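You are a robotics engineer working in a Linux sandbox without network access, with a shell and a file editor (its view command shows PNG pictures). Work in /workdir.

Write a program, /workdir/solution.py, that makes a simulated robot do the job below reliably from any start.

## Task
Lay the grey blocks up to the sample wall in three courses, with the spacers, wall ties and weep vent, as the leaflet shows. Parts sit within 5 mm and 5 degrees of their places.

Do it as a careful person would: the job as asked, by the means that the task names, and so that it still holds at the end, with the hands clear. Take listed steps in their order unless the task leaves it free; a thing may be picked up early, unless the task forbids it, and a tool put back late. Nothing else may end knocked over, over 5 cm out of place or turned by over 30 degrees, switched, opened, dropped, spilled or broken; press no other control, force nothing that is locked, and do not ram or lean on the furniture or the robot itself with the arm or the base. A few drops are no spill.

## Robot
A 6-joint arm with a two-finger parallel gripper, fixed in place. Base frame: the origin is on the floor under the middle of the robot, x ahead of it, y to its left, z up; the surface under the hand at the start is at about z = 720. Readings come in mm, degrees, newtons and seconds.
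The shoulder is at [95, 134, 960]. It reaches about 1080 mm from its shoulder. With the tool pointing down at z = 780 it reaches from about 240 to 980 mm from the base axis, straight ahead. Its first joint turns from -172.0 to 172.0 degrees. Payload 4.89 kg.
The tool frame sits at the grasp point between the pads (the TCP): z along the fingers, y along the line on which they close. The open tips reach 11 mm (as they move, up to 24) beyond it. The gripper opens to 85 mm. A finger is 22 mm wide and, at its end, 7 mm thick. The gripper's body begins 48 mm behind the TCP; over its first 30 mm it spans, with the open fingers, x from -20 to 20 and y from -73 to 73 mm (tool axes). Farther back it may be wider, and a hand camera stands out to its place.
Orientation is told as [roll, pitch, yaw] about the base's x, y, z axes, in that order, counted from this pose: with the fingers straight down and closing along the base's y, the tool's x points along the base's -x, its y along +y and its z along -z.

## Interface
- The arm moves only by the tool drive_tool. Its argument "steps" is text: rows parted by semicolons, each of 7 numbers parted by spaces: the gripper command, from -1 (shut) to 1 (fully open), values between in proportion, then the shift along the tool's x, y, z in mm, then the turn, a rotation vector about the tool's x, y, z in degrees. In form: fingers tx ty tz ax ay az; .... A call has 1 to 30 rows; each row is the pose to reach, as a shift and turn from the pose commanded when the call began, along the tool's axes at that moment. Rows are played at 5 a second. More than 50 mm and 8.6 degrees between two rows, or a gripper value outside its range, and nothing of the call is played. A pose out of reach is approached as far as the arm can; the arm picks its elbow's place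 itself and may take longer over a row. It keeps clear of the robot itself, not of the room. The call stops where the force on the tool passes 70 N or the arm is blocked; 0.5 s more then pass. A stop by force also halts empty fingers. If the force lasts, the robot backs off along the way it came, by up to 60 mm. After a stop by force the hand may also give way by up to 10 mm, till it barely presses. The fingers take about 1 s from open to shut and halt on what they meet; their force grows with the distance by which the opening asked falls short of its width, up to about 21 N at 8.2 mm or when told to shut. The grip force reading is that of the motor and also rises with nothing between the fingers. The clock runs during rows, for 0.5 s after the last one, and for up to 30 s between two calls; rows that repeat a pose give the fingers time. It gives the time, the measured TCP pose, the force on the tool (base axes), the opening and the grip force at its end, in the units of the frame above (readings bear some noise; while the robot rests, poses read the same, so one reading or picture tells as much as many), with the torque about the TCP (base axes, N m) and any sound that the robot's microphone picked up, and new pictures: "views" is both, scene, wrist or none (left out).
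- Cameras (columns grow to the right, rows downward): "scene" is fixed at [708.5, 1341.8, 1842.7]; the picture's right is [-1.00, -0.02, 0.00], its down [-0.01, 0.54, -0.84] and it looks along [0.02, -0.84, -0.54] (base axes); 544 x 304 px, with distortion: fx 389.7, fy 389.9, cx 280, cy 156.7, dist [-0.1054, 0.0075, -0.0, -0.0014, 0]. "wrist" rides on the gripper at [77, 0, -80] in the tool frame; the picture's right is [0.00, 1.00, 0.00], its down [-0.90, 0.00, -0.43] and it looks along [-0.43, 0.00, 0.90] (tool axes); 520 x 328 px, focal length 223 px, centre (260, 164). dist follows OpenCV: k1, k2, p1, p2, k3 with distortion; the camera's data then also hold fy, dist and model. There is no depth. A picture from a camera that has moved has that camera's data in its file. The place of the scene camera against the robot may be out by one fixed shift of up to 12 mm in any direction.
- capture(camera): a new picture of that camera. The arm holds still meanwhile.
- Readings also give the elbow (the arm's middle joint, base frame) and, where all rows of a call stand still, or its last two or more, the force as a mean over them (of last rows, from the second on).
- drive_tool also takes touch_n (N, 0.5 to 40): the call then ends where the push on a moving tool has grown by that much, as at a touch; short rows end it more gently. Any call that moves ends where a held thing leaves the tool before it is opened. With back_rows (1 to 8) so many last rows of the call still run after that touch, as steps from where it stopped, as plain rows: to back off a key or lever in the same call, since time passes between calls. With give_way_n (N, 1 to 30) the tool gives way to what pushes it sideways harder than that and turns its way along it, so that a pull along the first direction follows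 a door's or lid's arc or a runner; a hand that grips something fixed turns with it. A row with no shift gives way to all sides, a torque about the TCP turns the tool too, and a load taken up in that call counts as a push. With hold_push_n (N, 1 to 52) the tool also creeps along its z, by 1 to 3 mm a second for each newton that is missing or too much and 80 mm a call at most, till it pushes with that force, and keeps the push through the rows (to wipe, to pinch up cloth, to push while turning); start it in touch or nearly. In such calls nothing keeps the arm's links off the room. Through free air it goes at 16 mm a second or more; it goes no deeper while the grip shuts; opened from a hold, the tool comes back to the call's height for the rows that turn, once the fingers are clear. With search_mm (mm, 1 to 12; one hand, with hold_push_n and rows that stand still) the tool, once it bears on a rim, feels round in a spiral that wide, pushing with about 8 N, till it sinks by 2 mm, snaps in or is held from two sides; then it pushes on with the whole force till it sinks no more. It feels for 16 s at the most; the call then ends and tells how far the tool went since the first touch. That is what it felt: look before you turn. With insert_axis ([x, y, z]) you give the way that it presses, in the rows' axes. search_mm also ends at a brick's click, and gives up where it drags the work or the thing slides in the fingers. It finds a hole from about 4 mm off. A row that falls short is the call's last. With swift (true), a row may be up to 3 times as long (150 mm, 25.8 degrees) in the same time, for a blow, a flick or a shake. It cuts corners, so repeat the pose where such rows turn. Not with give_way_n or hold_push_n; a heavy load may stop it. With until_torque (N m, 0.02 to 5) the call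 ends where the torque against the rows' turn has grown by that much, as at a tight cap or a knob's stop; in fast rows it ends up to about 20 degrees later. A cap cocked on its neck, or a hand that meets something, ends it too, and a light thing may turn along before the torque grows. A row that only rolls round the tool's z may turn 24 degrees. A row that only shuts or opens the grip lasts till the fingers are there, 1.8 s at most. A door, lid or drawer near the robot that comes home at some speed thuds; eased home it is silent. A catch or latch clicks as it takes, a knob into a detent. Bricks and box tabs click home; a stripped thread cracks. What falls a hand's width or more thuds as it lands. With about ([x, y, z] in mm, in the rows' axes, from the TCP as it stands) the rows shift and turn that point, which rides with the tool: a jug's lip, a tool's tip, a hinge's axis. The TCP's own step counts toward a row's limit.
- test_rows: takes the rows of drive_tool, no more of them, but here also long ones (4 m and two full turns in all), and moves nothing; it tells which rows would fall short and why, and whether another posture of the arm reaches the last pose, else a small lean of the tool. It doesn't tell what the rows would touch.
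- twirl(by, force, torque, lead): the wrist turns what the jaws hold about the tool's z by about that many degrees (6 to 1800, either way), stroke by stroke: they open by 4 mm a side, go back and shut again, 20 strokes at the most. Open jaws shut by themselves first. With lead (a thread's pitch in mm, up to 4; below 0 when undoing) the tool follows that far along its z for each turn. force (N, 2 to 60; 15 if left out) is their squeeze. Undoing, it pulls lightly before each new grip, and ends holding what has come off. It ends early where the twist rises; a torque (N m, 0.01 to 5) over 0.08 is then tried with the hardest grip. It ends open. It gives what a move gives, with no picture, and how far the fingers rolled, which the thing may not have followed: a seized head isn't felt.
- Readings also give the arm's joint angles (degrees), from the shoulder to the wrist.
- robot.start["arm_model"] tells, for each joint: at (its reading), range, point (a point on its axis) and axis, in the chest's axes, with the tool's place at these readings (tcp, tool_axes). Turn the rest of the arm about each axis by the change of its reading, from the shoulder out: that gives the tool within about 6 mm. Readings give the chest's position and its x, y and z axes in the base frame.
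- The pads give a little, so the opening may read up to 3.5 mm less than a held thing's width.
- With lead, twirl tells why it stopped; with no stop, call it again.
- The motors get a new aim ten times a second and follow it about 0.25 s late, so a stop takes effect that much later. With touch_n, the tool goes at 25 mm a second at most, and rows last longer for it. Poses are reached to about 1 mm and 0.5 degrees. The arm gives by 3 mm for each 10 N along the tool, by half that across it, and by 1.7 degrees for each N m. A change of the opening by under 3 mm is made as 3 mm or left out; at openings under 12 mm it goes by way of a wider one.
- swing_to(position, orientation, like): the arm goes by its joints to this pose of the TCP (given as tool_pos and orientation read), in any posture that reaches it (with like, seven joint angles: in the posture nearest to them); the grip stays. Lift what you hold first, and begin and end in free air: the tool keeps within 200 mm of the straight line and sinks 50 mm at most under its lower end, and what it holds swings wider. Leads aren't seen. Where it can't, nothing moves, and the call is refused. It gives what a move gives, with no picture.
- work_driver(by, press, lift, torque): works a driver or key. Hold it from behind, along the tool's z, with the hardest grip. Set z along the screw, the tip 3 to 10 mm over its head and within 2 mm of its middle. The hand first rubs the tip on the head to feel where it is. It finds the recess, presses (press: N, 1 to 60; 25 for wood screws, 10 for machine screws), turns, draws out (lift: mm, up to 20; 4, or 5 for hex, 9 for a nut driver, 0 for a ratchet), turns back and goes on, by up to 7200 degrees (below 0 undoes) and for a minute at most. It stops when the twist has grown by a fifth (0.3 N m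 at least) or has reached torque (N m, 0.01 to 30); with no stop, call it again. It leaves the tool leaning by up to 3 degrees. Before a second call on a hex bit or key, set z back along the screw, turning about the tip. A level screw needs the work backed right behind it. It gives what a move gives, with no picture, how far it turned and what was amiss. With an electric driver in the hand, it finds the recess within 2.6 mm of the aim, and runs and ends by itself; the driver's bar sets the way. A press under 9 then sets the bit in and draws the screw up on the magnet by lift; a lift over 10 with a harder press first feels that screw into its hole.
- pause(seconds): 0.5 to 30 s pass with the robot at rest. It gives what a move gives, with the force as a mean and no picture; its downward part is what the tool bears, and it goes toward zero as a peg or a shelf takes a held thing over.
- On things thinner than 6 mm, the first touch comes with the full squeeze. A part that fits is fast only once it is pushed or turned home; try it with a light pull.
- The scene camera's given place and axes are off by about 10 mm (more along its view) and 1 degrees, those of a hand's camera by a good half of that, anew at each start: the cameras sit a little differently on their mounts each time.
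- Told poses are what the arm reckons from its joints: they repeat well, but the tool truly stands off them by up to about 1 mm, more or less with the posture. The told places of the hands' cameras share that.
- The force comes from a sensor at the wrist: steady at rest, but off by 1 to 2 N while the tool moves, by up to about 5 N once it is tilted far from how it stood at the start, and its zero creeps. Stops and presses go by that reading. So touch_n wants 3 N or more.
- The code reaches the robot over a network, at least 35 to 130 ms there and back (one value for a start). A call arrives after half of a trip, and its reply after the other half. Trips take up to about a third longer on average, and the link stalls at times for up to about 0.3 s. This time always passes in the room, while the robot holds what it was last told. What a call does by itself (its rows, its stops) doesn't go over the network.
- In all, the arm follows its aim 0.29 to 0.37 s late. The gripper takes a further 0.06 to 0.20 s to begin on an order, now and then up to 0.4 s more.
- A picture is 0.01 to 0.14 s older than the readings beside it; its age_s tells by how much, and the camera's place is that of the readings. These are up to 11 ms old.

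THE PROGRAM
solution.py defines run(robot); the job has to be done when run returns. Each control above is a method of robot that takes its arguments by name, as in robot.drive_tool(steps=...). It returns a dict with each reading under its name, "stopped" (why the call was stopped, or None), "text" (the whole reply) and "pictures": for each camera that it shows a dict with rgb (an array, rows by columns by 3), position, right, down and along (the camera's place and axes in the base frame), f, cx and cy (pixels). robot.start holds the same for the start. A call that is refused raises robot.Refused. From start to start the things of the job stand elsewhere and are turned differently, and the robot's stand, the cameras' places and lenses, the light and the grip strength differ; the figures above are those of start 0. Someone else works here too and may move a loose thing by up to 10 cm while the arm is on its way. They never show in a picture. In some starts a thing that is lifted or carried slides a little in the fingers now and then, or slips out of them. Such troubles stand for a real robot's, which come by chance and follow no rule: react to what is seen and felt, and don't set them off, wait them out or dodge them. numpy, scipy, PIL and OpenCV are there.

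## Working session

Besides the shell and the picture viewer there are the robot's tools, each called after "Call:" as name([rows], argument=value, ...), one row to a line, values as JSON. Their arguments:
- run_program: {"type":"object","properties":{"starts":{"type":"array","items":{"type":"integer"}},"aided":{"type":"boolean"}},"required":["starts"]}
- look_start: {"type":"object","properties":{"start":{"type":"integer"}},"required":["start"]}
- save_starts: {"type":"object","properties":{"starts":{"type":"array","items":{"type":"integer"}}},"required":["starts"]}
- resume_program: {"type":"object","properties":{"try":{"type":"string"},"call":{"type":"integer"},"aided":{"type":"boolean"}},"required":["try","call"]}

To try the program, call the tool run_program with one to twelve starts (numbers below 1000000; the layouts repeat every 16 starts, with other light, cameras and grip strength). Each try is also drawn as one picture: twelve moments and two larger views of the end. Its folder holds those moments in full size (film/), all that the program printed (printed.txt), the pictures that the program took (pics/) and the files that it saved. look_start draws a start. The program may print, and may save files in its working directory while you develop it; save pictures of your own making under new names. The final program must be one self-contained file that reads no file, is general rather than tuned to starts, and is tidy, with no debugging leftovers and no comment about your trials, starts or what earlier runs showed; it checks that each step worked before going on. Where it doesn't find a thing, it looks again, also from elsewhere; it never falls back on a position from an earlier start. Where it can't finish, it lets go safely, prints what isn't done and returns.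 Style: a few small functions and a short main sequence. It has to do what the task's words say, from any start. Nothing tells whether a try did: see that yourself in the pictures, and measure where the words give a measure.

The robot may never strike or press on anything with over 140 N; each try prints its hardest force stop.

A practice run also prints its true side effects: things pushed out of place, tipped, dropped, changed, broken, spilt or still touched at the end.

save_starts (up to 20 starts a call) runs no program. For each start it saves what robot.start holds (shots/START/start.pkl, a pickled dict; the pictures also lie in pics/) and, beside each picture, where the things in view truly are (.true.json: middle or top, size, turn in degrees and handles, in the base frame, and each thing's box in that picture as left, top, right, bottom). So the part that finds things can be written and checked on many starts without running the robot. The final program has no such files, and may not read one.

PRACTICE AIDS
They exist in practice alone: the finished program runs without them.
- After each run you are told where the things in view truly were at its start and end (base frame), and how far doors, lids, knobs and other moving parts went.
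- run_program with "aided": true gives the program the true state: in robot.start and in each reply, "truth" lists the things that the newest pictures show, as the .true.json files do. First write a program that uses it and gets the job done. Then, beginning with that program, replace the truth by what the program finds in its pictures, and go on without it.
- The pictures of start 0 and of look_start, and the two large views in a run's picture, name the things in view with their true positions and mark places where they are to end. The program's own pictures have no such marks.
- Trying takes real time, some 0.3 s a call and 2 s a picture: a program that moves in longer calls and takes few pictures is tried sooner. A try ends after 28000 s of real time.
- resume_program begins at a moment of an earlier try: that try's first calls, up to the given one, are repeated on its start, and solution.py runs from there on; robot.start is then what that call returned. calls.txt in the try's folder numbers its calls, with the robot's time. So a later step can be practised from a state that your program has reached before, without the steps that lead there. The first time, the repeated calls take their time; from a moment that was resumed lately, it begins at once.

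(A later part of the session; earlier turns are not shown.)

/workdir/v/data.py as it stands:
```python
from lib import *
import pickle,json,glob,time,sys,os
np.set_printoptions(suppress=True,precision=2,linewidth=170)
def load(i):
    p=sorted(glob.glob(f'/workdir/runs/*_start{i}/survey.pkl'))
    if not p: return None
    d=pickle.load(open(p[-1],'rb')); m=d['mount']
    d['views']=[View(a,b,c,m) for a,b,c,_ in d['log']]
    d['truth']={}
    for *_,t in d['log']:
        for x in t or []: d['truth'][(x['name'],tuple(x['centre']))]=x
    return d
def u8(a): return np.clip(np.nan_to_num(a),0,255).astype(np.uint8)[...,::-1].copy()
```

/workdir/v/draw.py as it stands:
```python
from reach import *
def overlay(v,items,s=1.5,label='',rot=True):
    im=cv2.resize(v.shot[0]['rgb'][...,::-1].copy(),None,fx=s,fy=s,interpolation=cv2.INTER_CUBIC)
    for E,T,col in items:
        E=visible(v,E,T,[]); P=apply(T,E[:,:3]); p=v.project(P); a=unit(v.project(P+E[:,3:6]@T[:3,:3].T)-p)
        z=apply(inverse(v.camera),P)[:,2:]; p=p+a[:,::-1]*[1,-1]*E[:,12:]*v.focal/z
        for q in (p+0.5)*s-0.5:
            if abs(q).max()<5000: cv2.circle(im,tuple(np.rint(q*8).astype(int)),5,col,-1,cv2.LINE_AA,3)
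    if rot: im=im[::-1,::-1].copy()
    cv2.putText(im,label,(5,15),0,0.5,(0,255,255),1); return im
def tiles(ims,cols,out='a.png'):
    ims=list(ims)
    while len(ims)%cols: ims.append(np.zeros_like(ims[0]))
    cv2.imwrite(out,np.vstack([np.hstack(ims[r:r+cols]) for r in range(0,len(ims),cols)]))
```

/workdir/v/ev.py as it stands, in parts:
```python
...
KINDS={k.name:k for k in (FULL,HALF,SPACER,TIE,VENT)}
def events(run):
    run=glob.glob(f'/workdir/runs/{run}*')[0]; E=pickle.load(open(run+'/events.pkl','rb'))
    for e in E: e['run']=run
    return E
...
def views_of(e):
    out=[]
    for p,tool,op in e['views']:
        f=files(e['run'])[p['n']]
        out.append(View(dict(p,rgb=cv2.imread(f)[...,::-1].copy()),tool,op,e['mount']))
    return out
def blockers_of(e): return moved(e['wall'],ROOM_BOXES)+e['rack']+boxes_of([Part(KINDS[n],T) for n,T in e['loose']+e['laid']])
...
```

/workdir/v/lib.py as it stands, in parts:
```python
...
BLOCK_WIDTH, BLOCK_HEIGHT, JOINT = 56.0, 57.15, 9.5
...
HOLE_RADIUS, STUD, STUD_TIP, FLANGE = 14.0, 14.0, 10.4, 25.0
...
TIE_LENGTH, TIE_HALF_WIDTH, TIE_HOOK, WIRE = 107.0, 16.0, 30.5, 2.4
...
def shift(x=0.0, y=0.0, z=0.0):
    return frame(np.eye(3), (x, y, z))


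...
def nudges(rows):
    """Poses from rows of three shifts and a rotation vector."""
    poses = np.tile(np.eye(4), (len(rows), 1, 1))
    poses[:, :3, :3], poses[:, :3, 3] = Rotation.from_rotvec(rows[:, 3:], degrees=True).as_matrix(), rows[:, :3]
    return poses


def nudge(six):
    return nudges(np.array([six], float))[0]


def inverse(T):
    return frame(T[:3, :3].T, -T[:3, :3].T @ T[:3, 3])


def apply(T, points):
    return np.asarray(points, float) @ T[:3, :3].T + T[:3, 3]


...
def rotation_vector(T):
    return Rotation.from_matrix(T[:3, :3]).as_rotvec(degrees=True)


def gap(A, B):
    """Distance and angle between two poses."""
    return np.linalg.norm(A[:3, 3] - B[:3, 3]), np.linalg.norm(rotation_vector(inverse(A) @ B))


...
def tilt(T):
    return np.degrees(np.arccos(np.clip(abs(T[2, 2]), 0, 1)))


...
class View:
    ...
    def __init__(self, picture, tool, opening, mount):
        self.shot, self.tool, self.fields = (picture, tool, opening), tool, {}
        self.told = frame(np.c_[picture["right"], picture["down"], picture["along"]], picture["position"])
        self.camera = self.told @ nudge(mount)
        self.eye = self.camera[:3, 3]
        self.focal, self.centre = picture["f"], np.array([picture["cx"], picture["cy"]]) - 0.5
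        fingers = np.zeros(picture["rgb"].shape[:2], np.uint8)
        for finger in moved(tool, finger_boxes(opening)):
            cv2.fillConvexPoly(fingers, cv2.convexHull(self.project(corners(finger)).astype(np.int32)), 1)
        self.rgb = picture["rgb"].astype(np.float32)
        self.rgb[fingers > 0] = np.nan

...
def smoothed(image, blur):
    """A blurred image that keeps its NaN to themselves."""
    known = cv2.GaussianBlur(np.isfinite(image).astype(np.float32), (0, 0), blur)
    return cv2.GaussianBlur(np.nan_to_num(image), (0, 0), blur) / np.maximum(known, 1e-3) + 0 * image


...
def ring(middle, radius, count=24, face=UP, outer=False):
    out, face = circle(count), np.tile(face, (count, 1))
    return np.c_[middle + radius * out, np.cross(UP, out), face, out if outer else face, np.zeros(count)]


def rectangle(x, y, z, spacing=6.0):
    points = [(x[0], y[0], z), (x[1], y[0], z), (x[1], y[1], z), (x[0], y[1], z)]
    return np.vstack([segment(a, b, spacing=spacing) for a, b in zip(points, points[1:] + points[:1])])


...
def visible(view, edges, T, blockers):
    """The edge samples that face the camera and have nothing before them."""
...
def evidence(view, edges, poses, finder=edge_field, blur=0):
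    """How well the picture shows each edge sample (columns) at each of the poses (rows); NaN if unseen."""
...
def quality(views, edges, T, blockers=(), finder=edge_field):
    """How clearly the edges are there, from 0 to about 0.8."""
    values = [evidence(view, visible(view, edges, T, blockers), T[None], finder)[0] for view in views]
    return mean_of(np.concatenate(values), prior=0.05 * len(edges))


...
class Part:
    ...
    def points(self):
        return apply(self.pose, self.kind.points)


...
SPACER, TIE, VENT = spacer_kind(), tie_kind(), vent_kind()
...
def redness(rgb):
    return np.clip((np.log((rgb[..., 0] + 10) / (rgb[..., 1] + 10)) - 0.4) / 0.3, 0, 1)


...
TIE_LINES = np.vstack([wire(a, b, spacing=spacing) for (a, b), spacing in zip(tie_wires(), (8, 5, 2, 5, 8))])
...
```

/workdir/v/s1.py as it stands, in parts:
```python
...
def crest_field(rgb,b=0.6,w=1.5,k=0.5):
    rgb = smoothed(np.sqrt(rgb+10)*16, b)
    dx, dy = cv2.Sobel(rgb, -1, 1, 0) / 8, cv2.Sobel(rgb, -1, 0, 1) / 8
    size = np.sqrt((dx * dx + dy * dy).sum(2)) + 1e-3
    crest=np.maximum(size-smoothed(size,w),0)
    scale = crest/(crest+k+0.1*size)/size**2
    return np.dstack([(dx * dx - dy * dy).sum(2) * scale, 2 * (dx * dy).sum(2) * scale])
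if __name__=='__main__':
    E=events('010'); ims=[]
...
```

View /workdir/v/a.png

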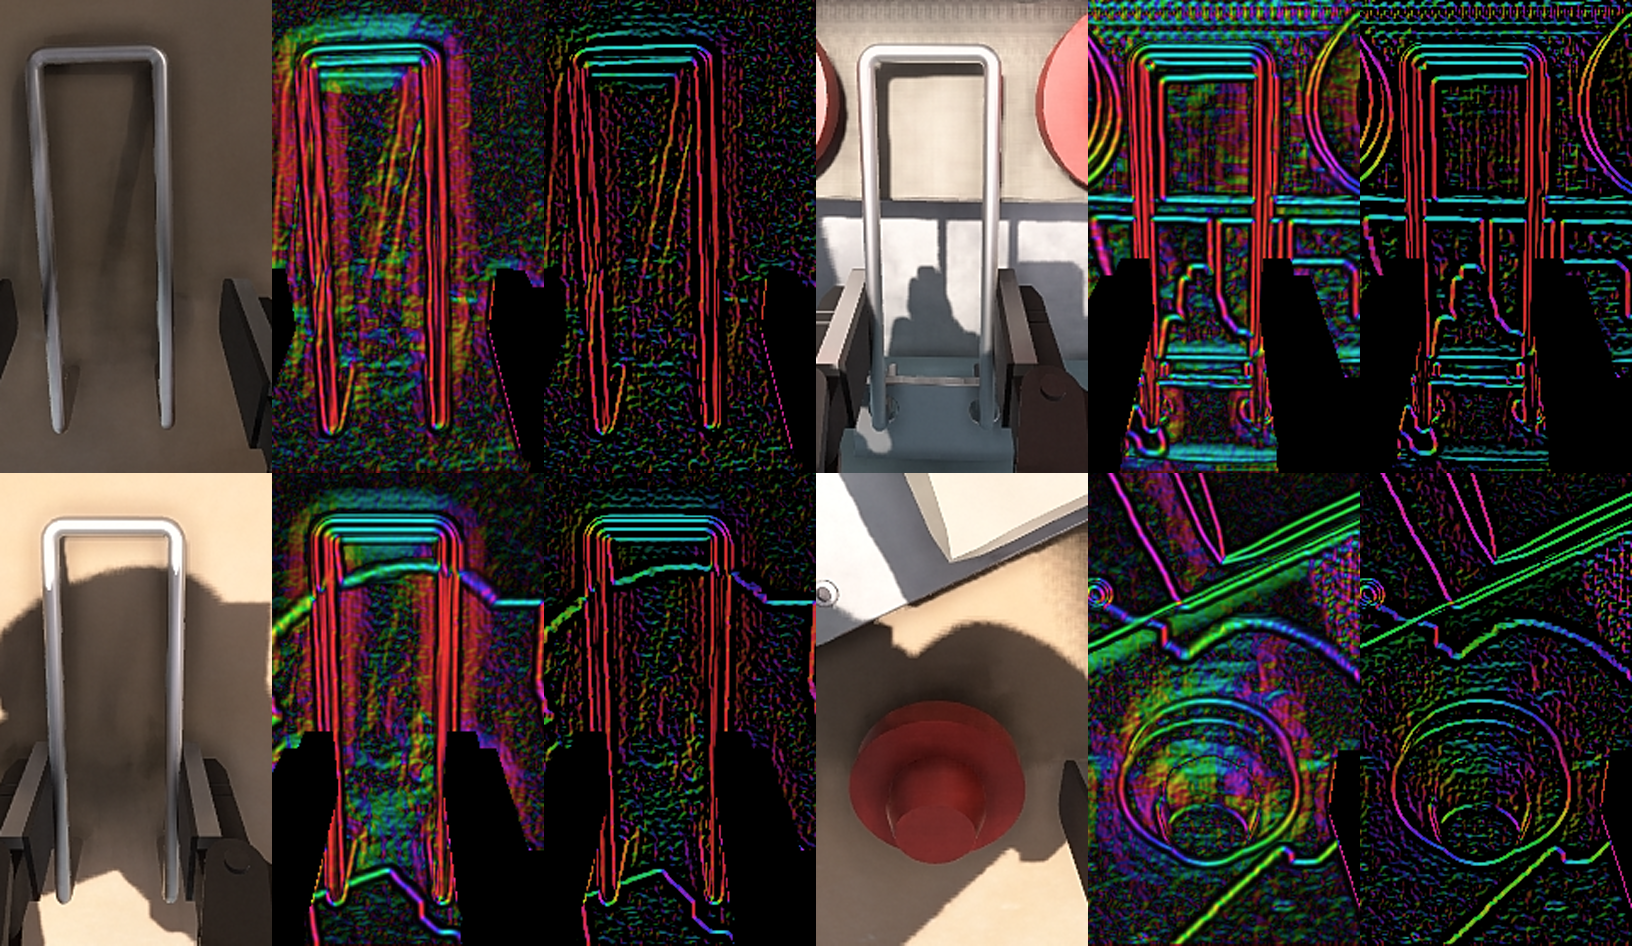

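```bash
cd /workdir/v && cat > s2.py <<'E'
from s1 import *
@lru_cache
def ridges(size):
    def field(rgb):
        shine = smoothed(np.log(rgb[..., 2] + 15), size)
        dx, dy, dxx, dyy, dxy = (cv2.Sobel(shine, -1, a, b) / 4*(size/0.8)**(a+b) for a, b in ((1, 0), (0, 1), (2, 0), (0, 2), (1, 1)))
        field = np.dstack([dyy - dxx, -2 * dxy])
        sz = np.linalg.norm(field, axis=2) + 1e-6
        ridge = np.maximum(np.minimum(sz, -dxx - dyy) - 0.5 * np.hypot(dx, dy), 0)
        return field * (ridge / (ridge + 0.04) / sz)[..., None]
    return field
def red_field(rgb): return crest_field(np.repeat(200*redness(smoothed(rgb,0.5))[...,None],3,2),0.6,2,4)
def cem(seen,T,pivot,spread,start,scale,blurs,n=30,prior=0.004):
    random=np.random.default_rng(0); spread=np.array(spread,float); fr=np.count_nonzero(spread)
    mean,scatter=start,np.diag(scale*(spread>0))
    def score(z,blur):
        poses=T@pivot@nudges(z*spread)@inverse(pivot)
        ev=np.hstack([evidence(v,e,poses,f,blur) for v,e,f in seen])
        return np.nan_to_num(ev,nan=0.1).sum(1)/count-prior*(z*z).sum(1)
    count=np.isfinite(np.hstack([evidence(v,e,T[None],f) for v,e,f in seen])).sum()+5
    for blur in np.repeat(blurs,2+fr//2):
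        z=mean+random.standard_normal((n*fr,len(scatter)))@scatter
        best=z[np.argsort(-score(z,blur))[:5*fr]]
        scatter=np.linalg.qr(np.vstack([(best-mean)*np.sqrt(0.9/len(best)),0.3*scatter]),'r'); mean=best.mean(0)
    return score(mean[None],0)[0],T@pivot@nudge(mean*spread)@inverse(pivot)
top=2*STUD+JOINT
SP=np.vstack([SPACER.edges,ring((0,0,top-STUD),13.5,20)])
def cues(kind,v,T):
    if kind is TIE: return [(TIE.edges,crest_field),(np.vstack([TIE_LINES]*2),ridges(round(np.clip(0.5*WIRE*223/np.linalg.norm(v.eye-apply(T,[-53,0,0])),0.8,3),1)))]
    if kind is SPACER: return [(SP,crest_field),(SPACER.edges,red_field)]
    return [(kind.edges,crest_field)]
def fit(views,kind,T,spread,blockers,pivot):
    seen=[(v,visible(v,e,T,blockers),f) for v in views for e,f in cues(kind,v,T)]
    fits=[cem(seen,T,pivot,spread,np.zeros(6),s,b) for s,b in ((0.25,(1,0)),(1,(3,1.5,0)),(2,(6,3,1.5,0)))]
    T=max(fits,key=lambda f:f[0])[1]
    return quality(views,kind.edges,T,blockers,crest_field),T,[round(f[0],2) for f in fits]
if __name__=='__main__':
    E=events('010'); rnd=np.random.default_rng(1)
    for e in E:
        if not e['part'] or e['part'][0] not in sys.argv[1].split(','): continue
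        if len(sys.argv)>2 and not int(sys.argv[2])<=e['n']<=int(sys.argv[3]): continue
        k=KINDS[e['part'][0]]; V=views_of(e); B=blockers_of(e); T=e['part'][1]; t=time.time()
        if e['tag']=='held':
            tool=V[0].tool
            if k is TIE: hold=inverse(TIE.grips[0].pose) if 0 else None
            g=min(k.grips,key=lambda g:(lambda d:d[0]+d[1])(gap(T@g.pose,tool)))
            if E[E.index(e)-1]['tag'].startswith('shut'): HOLD=inverse(tool)@T
            T=tool@HOLD; pivot=inverse(HOLD); spread=(3,0.4,3,2 if k is TIE else 0.4,4,0.4)
        else:
            pivot=shift(*k.points.mean(0)); spread=k.sliding if len(V)==1 else (2,2,3,4,3,2)
        q,F,sc=fit(V,k,T,spread,B,pivot); dt=time.time()-t
        d=inverse(pivot)@inverse(T)@F@pivot; errs=[]
        for i in range(5):
            P=F@pivot@nudge(rnd.standard_normal(6)*np.array(spread)*1.5)@inverse(pivot)
            G=fit(V,k,P,spread,B,pivot)[1]; errs.append(np.linalg.norm(Part(k,G).points-Part(k,F).points,axis=1).max())
        line=f"{e['n']} {e['tag']} {k.name} q{q:.2f} {sc} d {np.r_[d[:3,3],rotation_vector(d)].round(1)} rep {np.round(errs,1)} {dt:.2f}s"
        if k not in (TIE,VENT):
            P=k.points; c=apply(F,(P.min(0)+P.max(0))/2); tr=min(e['truth'],key=lambda t:np.linalg.norm(c-t['centre'])); line+=f" ERR {((c-tr['centre'])@e['wall'][:3,:3]).round(1)} tilt {tilt(F):.0f}/{tr['tilt']}"
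        print(line.replace('np.float64','').replace('np.float32',''),flush=True)
E
(python3 s2.py tie,vent,block > o1.txt &  python3 s2.py spacer 0 380 > o2.txt; wait); cat o1.txt o2.txt
```

```text
61 confirm block q0.44 [(0.46), (0.45), (0.45)] d [ 0.3  0.8 -0.   0.   0.   0. ] rep [0.  0.1 0.  0.  0.7] 0.06s ERR [2.8 2.8 0.5] tilt 0/0
64 confirm block q0.36 [(0.44), (0.44), (0.44)] d [ 0.2 -0.2 -0.   0.   0.  -0.1] rep [0. 0. 0. 0. 0.] 0.06s ERR [2.8 2.5 0.5] tilt 0/0
68 held block q0.36 [(0.47), (0.46), (0.44)] d [ 2.2  0.7  1.2 -0.4 -2.4  0.2] rep [1.5 6.8 2.7 0.6 0.4] 0.13s ERR [0.4 1.  0.3] tilt 3/0
72 held block q0.33 [(0.45), (0.42), (0.4)] d [ 1.9  0.1  3.5 -0.1 -2.4  0.2] rep [2.6 5.2 2.1 4.9 2.9] 0.13s ERR [-0.1 -0.  -1.8] tilt 2/2
75 confirm block q0.41 [(0.42), (0.42), (0.42)] d [ 0.1 -0.5 -0.   0.   0.  -0. ] rep [0.1 0.1 0.1 0.  0.1] 0.06s ERR [2.2 0.7 0.5] tilt 0/0
77 confirm block q0.48 [(0.49), (0.49), (0.48)] d [-2.   0.5 -0.   0.   0.   0.2] rep [0.1 0.  0.  0.  0. ] 0.06s ERR [0.3 2.2 0.5] tilt 0/0
80 confirm block q0.32 [(0.43), (0.47), (0.46)] d [ 1.7 -0.3 -0.   0.   0.  -0.1] rep [0.1 0.  0.2 0.  0.1] 0.06s ERR [2.1 1.9 0.5] tilt 0/0
84 held block q0.36 [(0.53), (0.5), (0.51)] d [-2.3  0.3  1.3 -0.   0.5  0.1] rep [ 4.   1.2  2.4  5.1 16. ] 0.13s ERR [ 2.8  0.2 -1.1] tilt 1/1
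88 held block q0.32 [(0.46), (0.48), (0.47)] d [-2.   0.2 -1.2 -0.2 -1.5  0.4] rep [ 9.3  1.1  3.2 15.4  1.6] 0.13s ERR [2.8 0.4 0.5] tilt 2/0
91 confirm block q0.43 [(0.43), (0.43), (0.43)] d [ 0.7  0.6 -0.   0.   0.   0.1] rep [0.  0.1 0.  0.  0.1] 0.06s ERR [0.9 1.5 0.5] tilt 0/0
97 confirm vent q0.62 [(0.63), (0.63), (0.62)] d [-0.2 -0.1 -0.4 -0.4 -0.1 -0. ] rep [0.4 0.4 0.2 0.7 0.1] 0.28s
99 confirm vent q0.53 [(0.57), (0.53), (0.53)] d [-0.  -0.1 -0.  -0.  -0.   0.4] rep [0.5 0.1 0.6 0.2 0.7] 0.04s
127 confirm vent q0.64 [(0.64), (0.64), (0.64)] d [-0.5  0.2 -0.5 -0.2 -0.1  0. ] rep [0.3 0.9 0.9 0.2 0.4] 0.27s
129 confirm vent q0.57 [(0.62), (0.6), (0.6)] d [-0.1 -0.   0.  -0.  -0.   0.2] rep [ 0.1  0.2 11.1  0.1  0.1] 0.05s
132 confirm vent q0.53 [(0.56), (0.56), (0.53)] d [ 0.5 -0.2  0.   0.   0.   0.5] rep [0.  0.1 0.1 0.1 0.1] 0.05s
160 confirm vent q0.64 [(0.65), (0.65), (0.65)] d [-0.7  0.1  0.4 -0.  -0.2 -0.4] rep [0.1 0.6 0.1 0.4 0.2] 0.28s
162 confirm vent q0.54 [(0.58), (0.54), (0.51)] d [ 0.1 -0.1 -0.   0.   0.  -0.3] rep [0.1 0.2 0.2 0.3 0.1] 0.05s
190 confirm vent q0.63 [(0.64), (0.64), (0.64)] d [-0.1 -0.3 -0.  -0.2 -0.2 -0.1] rep [3.5 0.3 7.1 3.6 0.3] 0.28s
192 confirm vent q0.54 [(0.58), (0.58), (0.57)] d [ 0.1 -0.1 -0.  -0.  -0.  -0.5] rep [0.3 0.1 0.3 0.4 0.1] 0.05s
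195 confirm vent q0.56 [(0.58), (0.57), (0.55)] d [ 0.2  0.  -0.   0.   0.   0.6] rep [ 9.8  6.  10.2  0.4  1.2] 0.05s
199 held vent q0.49 [(0.55), (0.56), (0.52)] d [-0.4 -0.4  1.2 -0.1 -0.2 -0.3] rep [4.3 4.4 4.2 7.9 2.2] 0.10s
203 held vent q0.43 [(0.51), (0.51), (0.51)] d [ 0.3 -0.4 -0.  -0.1  0.2 -0.4] rep [ 7.5  4.  14.3  5.1  4.3] 0.10s
206 confirm vent q0.43 [(0.34), (0.45), (0.38)] d [ 1.2 -2.3 -0.   0.   0.   1.5] rep [0.4 0.4 0.3 0.3 5.6] 0.05s
671 confirm tie q0.30 [(0.47), (0.47), (0.47)] d [-0.3 -0.1 -0.6 -0.6  0.8 -0. ] rep [2.4 4.6 9.5 3.1 0.4] 0.90s
700 confirm tie q0.32 [(0.46), (0.46), (0.46)] d [-1.9 -0.6 -1.2 -0.  -0.1  0.4] rep [0.3 0.9 2.3 0.3 1.5] 0.89s
702 confirm tie q0.34 [(0.43), (0.43), (0.43)] d [-0.7 -1.1  0.  -0.  -0.  -0.2] rep [4.6 1.  0.6 1.2 1. ] 0.12s
705 confirm tie q0.29 [(0.33), (0.35), (0.34)] d [ 0.8 -3.  -0.  -0.  -0.   1.1] rep [0.1 5.2 1.9 2.  2.2] 0.12s
709 held tie q0.38 [(0.35), (0.43), (0.43)] d [ 1.  -0.1 -6.3  0.5  1.9  0.1] rep [1.  1.2 0.4 2.1 2.9] 0.31s
713 held tie q0.34 [(0.38), (0.43), (0.41)] d [ 1.2 -0.1 -6.4  0.7  1.3  0. ] rep [ 2.6  3.7  3.7 22.5  3.1] 0.29s
715 held tie q0.33 [(0.33), (0.4), (0.37)] d [ 1.2 -0.2 -6.4  0.9  1.6  0.2] rep [1.8 2.2 1.2 2.7 3. ] 0.32s
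718 held tie q0.43 [(0.35), (0.47), (0.48)] d [ 0.7 -0.4 -6.6  0.8  1.7  0.1] rep [1.3 1.2 1.4 0.8 1.9] 0.32s
722 held tie q0.40 [(0.43), (0.46), (0.47)] d [ 2.5 -0.1 -6.7  0.8  1.3  0.1] rep [6.6 2.5 2.9 4.1 4.1] 0.26s
724 held tie q0.45 [(0.49), (0.48), (0.48)] d [ 0.7 -0.2 -6.5  0.4  1.2  0.1] rep [1.  1.7 3.2 1.8 1.7] 0.29s
728 held tie q0.38 [(0.47), (0.46), (0.46)] d [ 1.  -0.  -7.   1.1  1.2  0.1] rep [2.5 1.2 2.9 2.8 2.5] 0.27s
730 held tie q0.45 [(0.49), (0.49), (0.49)] d [ 0.4  0.1 -5.8  0.9  1.6  0. ] rep [5.2 1.4 1.2 6.  1.1] 0.30s
734 held tie q0.35 [(0.33), (0.44), (0.42)] d [ 3.8  0.  -7.3  1.6  0.9  0.1] rep [3.8 2.2 4.2 3.  3.2] 0.25s
736 held tie q0.47 [(0.46), (0.46), (0.46)] d [ 1.4 -0.2 -7.4  1.  -0.1  0.1] rep [1.6 1.  1.1 0.7 1.2] 0.30s
740 held tie q0.36 [(0.45), (0.47), (0.45)] d [ 3.5 -0.2 -7.   1.3  1.1  0.1] rep [4.4 2.7 2.9 2.7 6.2] 0.26s
742 held tie q0.45 [(0.46), (0.48), (0.48)] d [ 0.8 -0.3 -6.   1.3  1.4  0.2] rep [1.5 1.1 7.2 2.3 2.3] 0.30s
746 held tie q0.37 [(0.43), (0.42), (0.42)] d [ 0.3  0.1 -8.   0.8  0.7  0. ] rep [2.8 3.1 4.  1.1 2.5] 0.26s
748 held tie q0.46 [(0.42), (0.49), (0.48)] d [ 1.4 -0.2 -6.7  1.   0.8  0.2] rep [1.3 0.9 1.  1.1 1.1] 0.31s
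752 held tie q0.39 [(0.47), (0.5), (0.5)] d [ 2.6 -0.1 -6.5  1.   2.7  0.1] rep [6.7 7.4 3.  5.4 3.8] 0.25s
40 confirm spacer q0.52 [(0.44), (0.44), (0.44)] d [0.4 0.1 0.  0.  0.  0. ] rep [0. 0. 0. 0. 0.] 0.08s ERR [ 1.4  1.5 -0.4] tilt 0/2
43 confirm spacer q0.38 [(0.35), (0.35), (0.35)] d [0.3 0.4 0.  0.  0.  0. ] rep [0. 0. 0. 0. 0.] 0.08s ERR [ 1.2  1.4 -0.4] tilt 0/2
47 held spacer q0.47 [(0.41), (0.41), (0.41)] d [ 0.6  0.1 -1.4 -0.2 -1.   0.1] rep [0.3 0.6 0.6 0.6 0.3] 0.17s ERR [ 1.1  0.3 -0.1] tilt 1/1
51 held spacer q0.46 [(0.4), (0.4), (0.39)] d [ 0.9  0.1 -1.9 -0.4 -1.   0.1] rep [1.1 0.5 0.8 0.3 0.4] 0.16s ERR [1.8 0.6 0.4] tilt 11/11
53 held spacer q0.47 [(0.37), (0.37), (0.36)] d [ 1.2  0.  -1.8 -0.3 -0.9  0. ] rep [17.8  0.3  0.5  0.6  0.4] 0.16s ERR [1.7 0.5 0.1] tilt 10/10
57 held spacer q0.50 [(0.42), (0.42), (0.42)] d [ 1.2  0.2 -2.2 -0.3 -0.9  0.1] rep [0.6 0.5 0.3 0.2 0.6] 0.16s ERR [0.8 0.4 0.7] tilt 20/19
208 confirm spacer q0.53 [(0.45), (0.45), (0.45)] d [-0.5  0.3  0.   0.   0.   0. ] rep [0.  0.  0.1 0.  0. ] 0.08s ERR [ 1.7  1.1 -0.4] tilt 0/0
211 confirm spacer q0.41 [(0.4), (0.4), (0.4)] d [-0.4 -0.6  0.   0.   0.   0. ] rep [0. 0. 0. 0. 0.] 0.08s ERR [ 2.1  1.1 -0.4] tilt 0/0
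235 confirm spacer q0.55 [(0.47), (0.47), (0.47)] d [0.2 0.9 0.  0.  0.  0. ] rep [0.  0.1 0.1 0.  0.1] 0.08s ERR [ 1.1  1.4 -0.4] tilt 0/0
238 confirm spacer q0.43 [(0.39), (0.39), (0.39)] d [0.1 0.2 0.  0.  0.  0. ] rep [0. 0. 0. 0. 0.] 0.08s ERR [ 0.9  1.4 -0.4] tilt 0/0
262 confirm spacer q0.55 [(0.46), (0.46), (0.46)] d [-0.4  0.6  0.   0.   0.   0. ] rep [0.1 0.  0.  0.1 0. ] 0.08s ERR [ 1.6  1.2 -0.4] tilt 0/0
265 confirm spacer q0.40 [(0.38), (0.38), (0.38)] d [-0.7 -1.9  0.   0.   0.   0. ] rep [0. 0. 0. 0. 0.] 0.08s ERR [ 2.3  1.  -0.4] tilt 0/0
289 confirm spacer q0.54 [(0.47), (0.47), (0.47)] d [0.1 0.3 0.  0.  0.  0. ] rep [0. 0. 0. 0. 0.] 0.08s ERR [ 1.3  1.4 -0.4] tilt 0/0
292 confirm spacer q0.43 [(0.39), (0.39), (0.39)] d [-0.1  0.9  0.   0.   0.   0. ] rep [0. 0. 0. 0. 0.] 0.08s ERR [ 1.1  1.  -0.4] tilt 0/0
296 held spacer q0.49 [(0.38), (0.38), (0.38)] d [ 0.4 -0.7 -0.7  0.3 -0.   0. ] rep [0.3 0.2 0.2 0.7 0.9] 0.17s ERR [2.1 1.  0.3] tilt 0/1
300 held spacer q0.47 [(0.4), (0.4), (0.4)] d [ 0.8 -0.4 -0.8  0.1  0.4  0.1] rep [0.2 0.5 0.2 0.5 0.3] 0.17s ERR [1.4 1.1 0.3] tilt 26/25
302 held spacer q0.47 [(0.39), (0.39), (0.39)] d [ 0.6 -0.7 -0.7  0.2  0.  -0.2] rep [0.2 0.9 0.8 0.7 0.2] 0.17s ERR [1.6 1.2 0.2] tilt 26/25
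306 held spacer q0.41 [(0.37), (0.38), (0.37)] d [ 0.8 -0.7 -1.1  0.3  0.1 -0. ] rep [ 0.6  0.3 14.   0.4  0.8] 0.18s ERR [1.6 0.8 0.5] tilt 21/20
309 confirm spacer q0.56 [(0.52), (0.52), (0.52)] d [0.9 1.8 0.  0.  0.  0. ] rep [0.  0.1 0.1 0.  0. ] 0.08s ERR [ 1.   1.4 -0.2] tilt 0/0
311 confirm spacer q0.57 [(0.47), (0.47), (0.47)] d [-0.3  0.2  0.   0.   0.   0. ] rep [0. 0. 0. 0. 0.] 0.09s ERR [ 1.7  1.4 -0.4] tilt 0/0
314 confirm spacer q0.47 [(0.43), (0.43), (0.43)] d [-0.   0.4  0.   0.   0.   0. ] rep [0. 0. 0. 0. 0.] 0.09s ERR [ 1.3  1.1 -0.4] tilt 0/0
318 held spacer q0.46 [(0.36), (0.37), (0.36)] d [-0.3 -0.7 -1.3  0.3  0.8 -0. ] rep [0.3 0.5 0.7 0.3 0.7] 0.18s ERR [1.6 0.9 0.8] tilt 1/1
322 held spacer q0.44 [(0.38), (0.39), (0.4)] d [-0.1 -0.6 -1.3  0.4  0.9 -0.1] rep [1.3 7.8 0.4 0.6 1.1] 0.18s ERR [1.5 1.3 0.6] tilt 0/1
324 held spacer q0.44 [(0.34), (0.35), (0.35)] d [-0.4 -0.9 -1.2  0.1  1.  -0. ] rep [ 0.8  0.7 13.8 13.   0.4] 0.18s ERR [1.8 1.2 0.4] tilt 1/1
328 held spacer q0.47 [(0.4), (0.4), (0.4)] d [ 0.6 -0.6 -1.7  0.   1.1 -0.1] rep [ 0.4  0.5  0.4  0.7 10.7] 0.19s ERR [2.  0.8 1. ] tilt 28/27
331 confirm spacer q0.49 [(0.48), (0.48), (0.48)] d [-0.9 -0.2  0.   0.   0.   0. ] rep [0.  0.1 0.1 0.1 0. ] 0.09s ERR [ 1.5  0.9 -0.2] tilt 0/0
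333 confirm spacer q0.54 [(0.45), (0.45), (0.45)] d [-0.3  0.2  0.   0.   0.   0. ] rep [0. 0. 0. 0. 0.] 0.09s ERR [ 2.   1.7 -0.4] tilt 0/0
336 confirm spacer q0.42 [(0.37), (0.37), (0.37)] d [ 0.  -0.2  0.   0.   0.   0. ] rep [0. 0. 0. 0. 0.] 0.10s ERR [ 2.   1.9 -0.4] tilt 0/0
340 held spacer q0.47 [(0.37), (0.37), (0.37)] d [ 1.  -0.1 -0.7 -0.1  0.4 -0.1] rep [ 0.6  0.6  0.5 13.2  0.6] 0.19s ERR [0.8 0.6 0.6] tilt 1/0
344 held spacer q0.50 [(0.43), (0.43), (0.43)] d [ 1.1 -0.3 -1.1  0.1  1.   0.1] rep [0.5 0.4 0.8 0.3 0.5] 0.19s ERR [0.7 0.8 0.8] tilt 25/24
347 confirm spacer q0.29 [(0.28), (0.27), (0.27)] d [-1.1 -1.2  0.   0.   0.   0. ] rep [0.2 0.1 0.2 0.1 0.3] 0.09s ERR [  2.   -0.3 -10.2] tilt 0/24
372 confirm spacer q0.56 [(0.47), (0.47), (0.47)] d [-0.9  0.6  0.   0.   0.   0. ] rep [0. 0. 0. 0. 0.] 0.10s ERR [ 1.5  0.6 -0.4] tilt 0/0
375 confirm spacer q0.45 [(0.4), (0.4), (0.4)] d [-0.4  0.3  0.   0.   0.   0. ] rep [0. 0. 0. 0. 0.] 0.10s ERR [ 1.4  0.1 -0.4] tilt 0/0
```

```bash
cd /workdir/v && python3 ev.py 010 1.6 3 "(110,410,0,328)" 64 68 72 80 84 88
```

```text
(no output)
```

View /workdir/v/a.png

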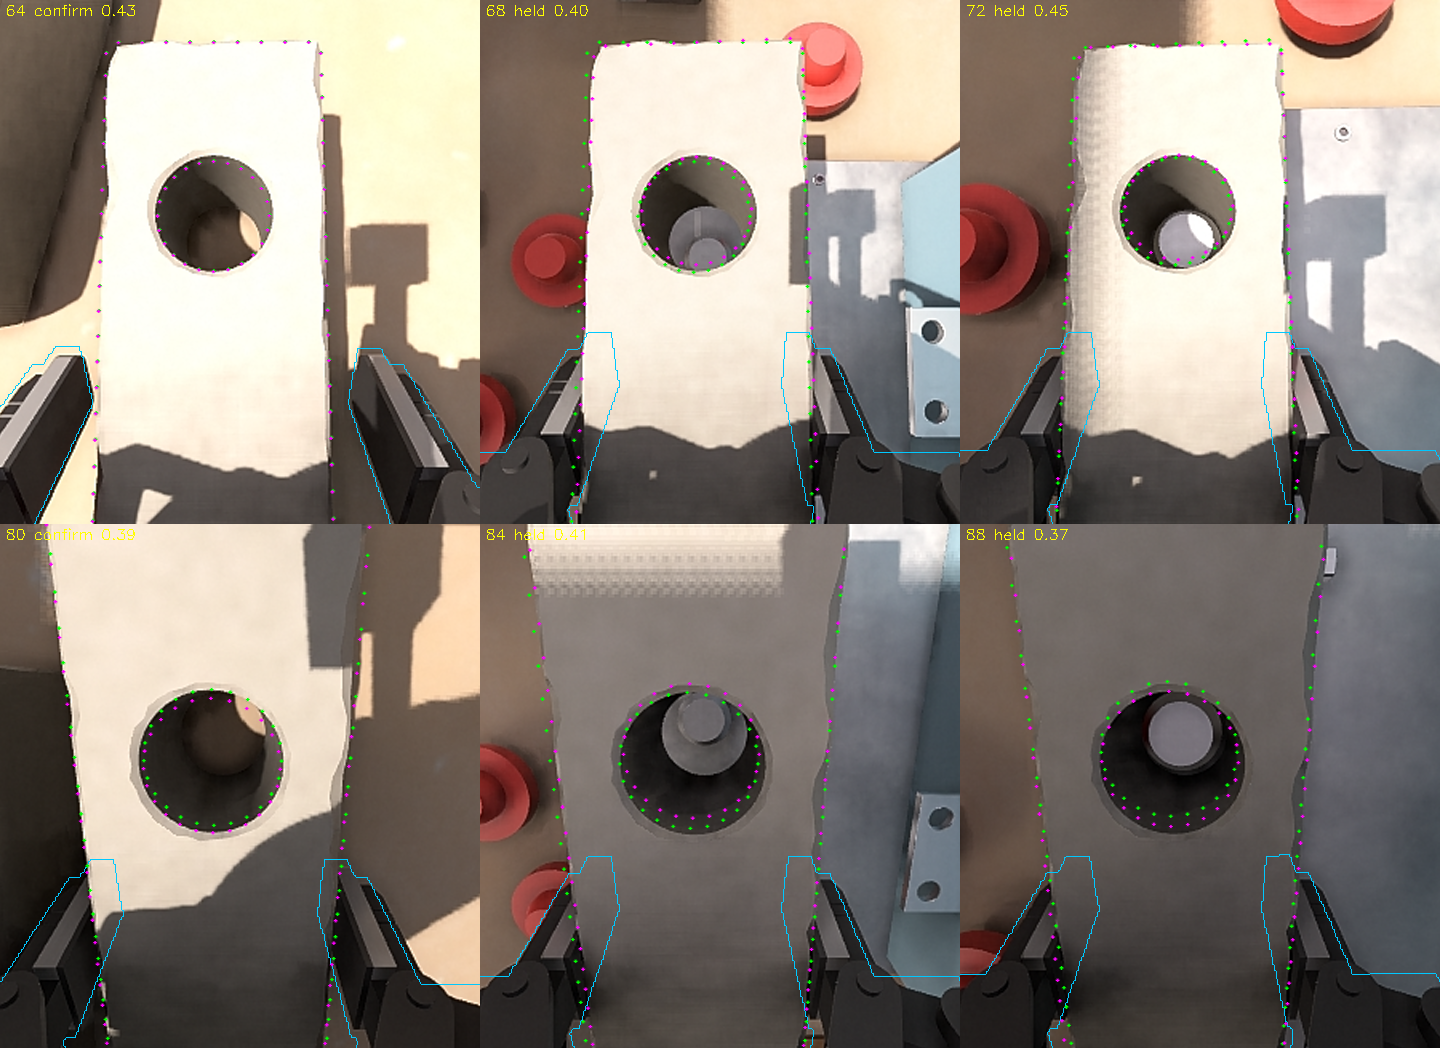

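```bash
cd /workdir/v && cat > s3.py <<'E'
from s2 import *
E=events('010'); ev=[e for e in E if e['n'] in (61,64,77,80,91,75) and e['part']]
data=[(views_of(e),e['T'] if e['n'] not in(75,91) else shift(z=e['wall'][2,3]+8-e['T'][2,3])@e['T'],blockers_of(e)) for e in ev]
def q(edges):
    out=[]
    for V,T,B in data:
        seen=[(v,visible(v,edges,T,B),crest_field) for v in V]
        out.append(cem(seen,T,np.eye(4),(2,2,0,0,0,1),np.zeros(6),0.5,(1.5,0),prior=0)[0])
    return np.round(out,2),round(np.mean(out),3)
for r in (14,14.3,14.6,14.9,15.2):
  for dz in (0,-1,-2):
    print(r,dz,*q(np.vstack([ring((h,0,BLOCK_HEIGHT+dz),r) for h in(-50.8,50.8)])))
for w in (27,27.5,28,28.5):
  for dz in (0,-1,-2):
    print('w',w,dz,*q(rectangle((-68.85-w,68.85+w),(-w,w),BLOCK_HEIGHT+dz)))
E
python3 s3.py
```

```text
14 0 [0.33 0.35 0.3  0.36 0.35 0.36] 0.341
14 -1 [0.3  0.35 0.29 0.35 0.32 0.32] 0.323
14 -2 [0.29 0.34 0.26 0.36 0.32 0.31] 0.314
14.3 0 [0.49 0.4  0.42 0.54 0.4  0.51] 0.461
14.3 -1 [0.42 0.36 0.38 0.5  0.34 0.47] 0.412
14.3 -2 [0.36 0.35 0.31 0.42 0.35 0.4 ] 0.365
14.6 0 [0.61 0.69 0.56 0.67 0.71 0.64] 0.648
14.6 -1 [0.62 0.53 0.57 0.67 0.48 0.66] 0.586
14.6 -2 [0.52 0.4  0.48 0.58 0.34 0.56] 0.48
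14.9 0 [0.61 0.7  0.6  0.64 0.65 0.64] 0.64
14.9 -1 [0.66 0.74 0.63 0.71 0.74 0.7 ] 0.697
14.9 -2 [0.61 0.67 0.59 0.67 0.62 0.65] 0.634
15.2 0 [0.49 0.41 0.5  0.5  0.39 0.51] 0.467
15.2 -1 [0.57 0.62 0.59 0.59 0.55 0.62] 0.59
15.2 -2 [0.59 0.72 0.58 0.6  0.73 0.63] 0.641
w 27 0 [0.43 0.46 0.48 0.45 0.49 0.48] 0.467
w 27 -1 [0.42 0.36 0.43 0.42 0.49 0.41] 0.422
w 27 -2 [0.39 0.38 0.37 0.38 0.44 0.36] 0.387
w 27.5 0 [0.58 0.52 0.53 0.57 0.64 0.49] 0.556
w 27.5 -1 [0.53 0.47 0.44 0.54 0.51 0.46] 0.491
w 27.5 -2 [0.46 0.44 0.44 0.44 0.49 0.44] 0.45
w 28 0 [0.57 0.47 0.5  0.54 0.48 0.48] 0.505
w 28 -1 [0.6  0.56 0.53 0.57 0.64 0.52] 0.571
w 28 -2 [0.61 0.47 0.51 0.6  0.56 0.45] 0.533
w 28.5 0 [0.38 0.37 0.35 0.3  0.52 0.31] 0.371
w 28.5 -1 [0.44 0.38 0.38 0.44 0.53 0.41] 0.428
w 28.5 -2 [0.52 0.52 0.45 0.51 0.66 0.48] 0.525
```

```bash
cd /workdir/v && cat t4.py; echo ----; cat mkparts.py; echo ----; cat t6.py | head -40; ls ../runs/009_start1 ../runs/006_start12
```

```text
from draw import *
ims=[]
for i in map(int,sys.argv[1:]):
    d=load(i); w=d['wall']; V=d['views'][-10:]; bl=moved(w,TALL_BOXES); tr=list(d['truth'].values()); area=(w,(-590,590),(-260,440))
    t=time.time()
    rk=best_fits(V,RACK_EDGES,spot(V,RACK_EDGES,area,range(0,360,4),3,bl),LEVEL,bl); R=inverse(w)@rk[0][1]
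    vt=best_fits(V,VENT.edges,[rk[0][1]@VENT_IN_RACK],(2,2,2,0,0,2),bl+moved(rk[0][1],RACK_BOXES))[0]
    print(i,'rack',[round(r[0],2) for r in rk],R[:2,3],round(heading(R),1),'vent',round(vt[0],2),(inverse(w)@vt[1])[:3,3],f'{time.time()-t:.1f}')
    B=find_blocks(V,area,bl,[]); bl2=bl+[b for p in B for b in p.boxes]; t1=time.time()-t
    S=find_spacers(V,area,bl2,B); t2=time.time()-t
    print('  blocks',len(B),'spacers',len(S),[round(quality(V,SPACER.edges,p.pose,bl2),2) for p in S],[round(tilt(p.pose)) for p in S])
    DEBUG.clear(); T=find_ties(V,area,bl2,B+S,3); print('  ties',len(T),f'{t1:.1f} {t2:.1f} {time.time()-t:.1f}',[float(x[0]) for x in DEBUG][:14])
    for p in T:
        L=inverse(w)@p.pose; print('      ',L[:3,3].round(),Rotation.from_matrix(L[:3,:3]).as_euler('xyz',degrees=True).round(),'low',round(p.points[:,2].min()-w[2,3],1))
    ims.append(overlay(V[-3],[(RACK_EDGES,rk[0][1],(255,255,0)),(VENT.edges,vt[1],(0,255,255))]+[(p.kind.edges,p.pose,(0,255,0)) for p in B+S]+[(TIE_LINES,p.pose,(255,0,255)) for p in T],1.2,str(i)))
tiles(ims,3)
----
from draw import *
out={}
for i in range(16):
    d=load(i)
    if d is None: continue
    w=d['wall']; V=d['views'][-10:]; bl=moved(w,TALL_BOXES); area=(w,(-590,590),(-260,440))
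    rk=find_rack(V,area,bl); F=find_blocks(V,area,bl,[]); bl+=boxes_of(F); F+=find_spacers(V,area,bl,F); F+=find_ties(V,area,bl,F,3); F+=find_vent(V,area,bl+moved(rk,RACK_BOXES),rk)
    out[i]=dict(wall=w,rack=rk,parts=[(p.kind.name,p.pose) for p in F],start=d['start']); print(i,len(F),flush=True)
pickle.dump(out,open('parts.pkl','wb'))
----
from draw import *
import lib
WALL_MIDDLE=shift(0,120,100)
def sighting(view, wall):
    blockers=moved(wall,TALL_BOXES)
    T=refine([view],WALL_EDGES,wall,(8,8,8,0,0,1),blockers,WALL_MIDDLE,(6,3,1.5))
    T=refine([view],WALL_EDGES,T,(1.5,1.5,2,0.5,0.5,0.5),moved(T,TALL_BOXES),WALL_MIDDLE,(1.5,0,0))
    edges=visible(view,WALL_EDGES,T,moved(T,TALL_BOXES))
    points=edges[evidence(view,edges,T[None])[0]>0.4,:3]
    return quality([view],WALL_EDGES,T,moved(T,TALL_BOXES)),points,view.project(apply(T,points))
def calibrate(views,wall):
    x=np.zeros(10)
    def placed(x): return wall@shift(*x[6:9])@turn(z=x[9])
    for _ in range(2):
        views=[View(*v.shot,x[:6]) for v in views]
        seen=[(v,*sighting(v,placed(x))) for v in views]
        print('    ',[round(float(s[1]),2) for s in seen],end='')
        seen=[s for s in seen if s[1]>0.4]
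        def misfit(x):
            return np.concatenate([(v.project(apply(v.camera@inverse(v.told@nudge(x[:6]))@placed(x),p))-px).ravel() for v,_,p,px in seen]+[x[:3]/10,x[3:6]])
        r=least_squares(misfit,x,loss='soft_l1',f_scale=0.4); x=r.x
        print(x[:6],np.median(abs(r.fun)).round(2))
    return placed(x),x[:6]
for i in map(int,sys.argv[1:]):
    d=load(i); t=time.time()
    V=[View(*v.shot,np.zeros(6)) for v in d['views']]
    for k in range(len(V)-17):
        q,w=spot_wall(V[k]); print(i,'spot',k,round(q,2),(inverse(d['wall'])@w)[:3,3].round(),round(heading(inverse(d['wall'])@w)),round(time.time()-t,1))
    w2,m=calibrate(V[-17:-10],w if q>0.4 else d['wall']@shift(8,-8,5))
    print('   diff mount',m-d['mount'],'wall',(inverse(d['wall'])@w2)[:3,3],round(heading(w2),2),round(time.time()-t,1))
../runs/006_start12:
calls.txt
film
film.png
pics
printed.txt
solution.py

../runs/009_start1:
calls.txt
events.pkl
film
film.png
pics
printed.txt
solution.py
```

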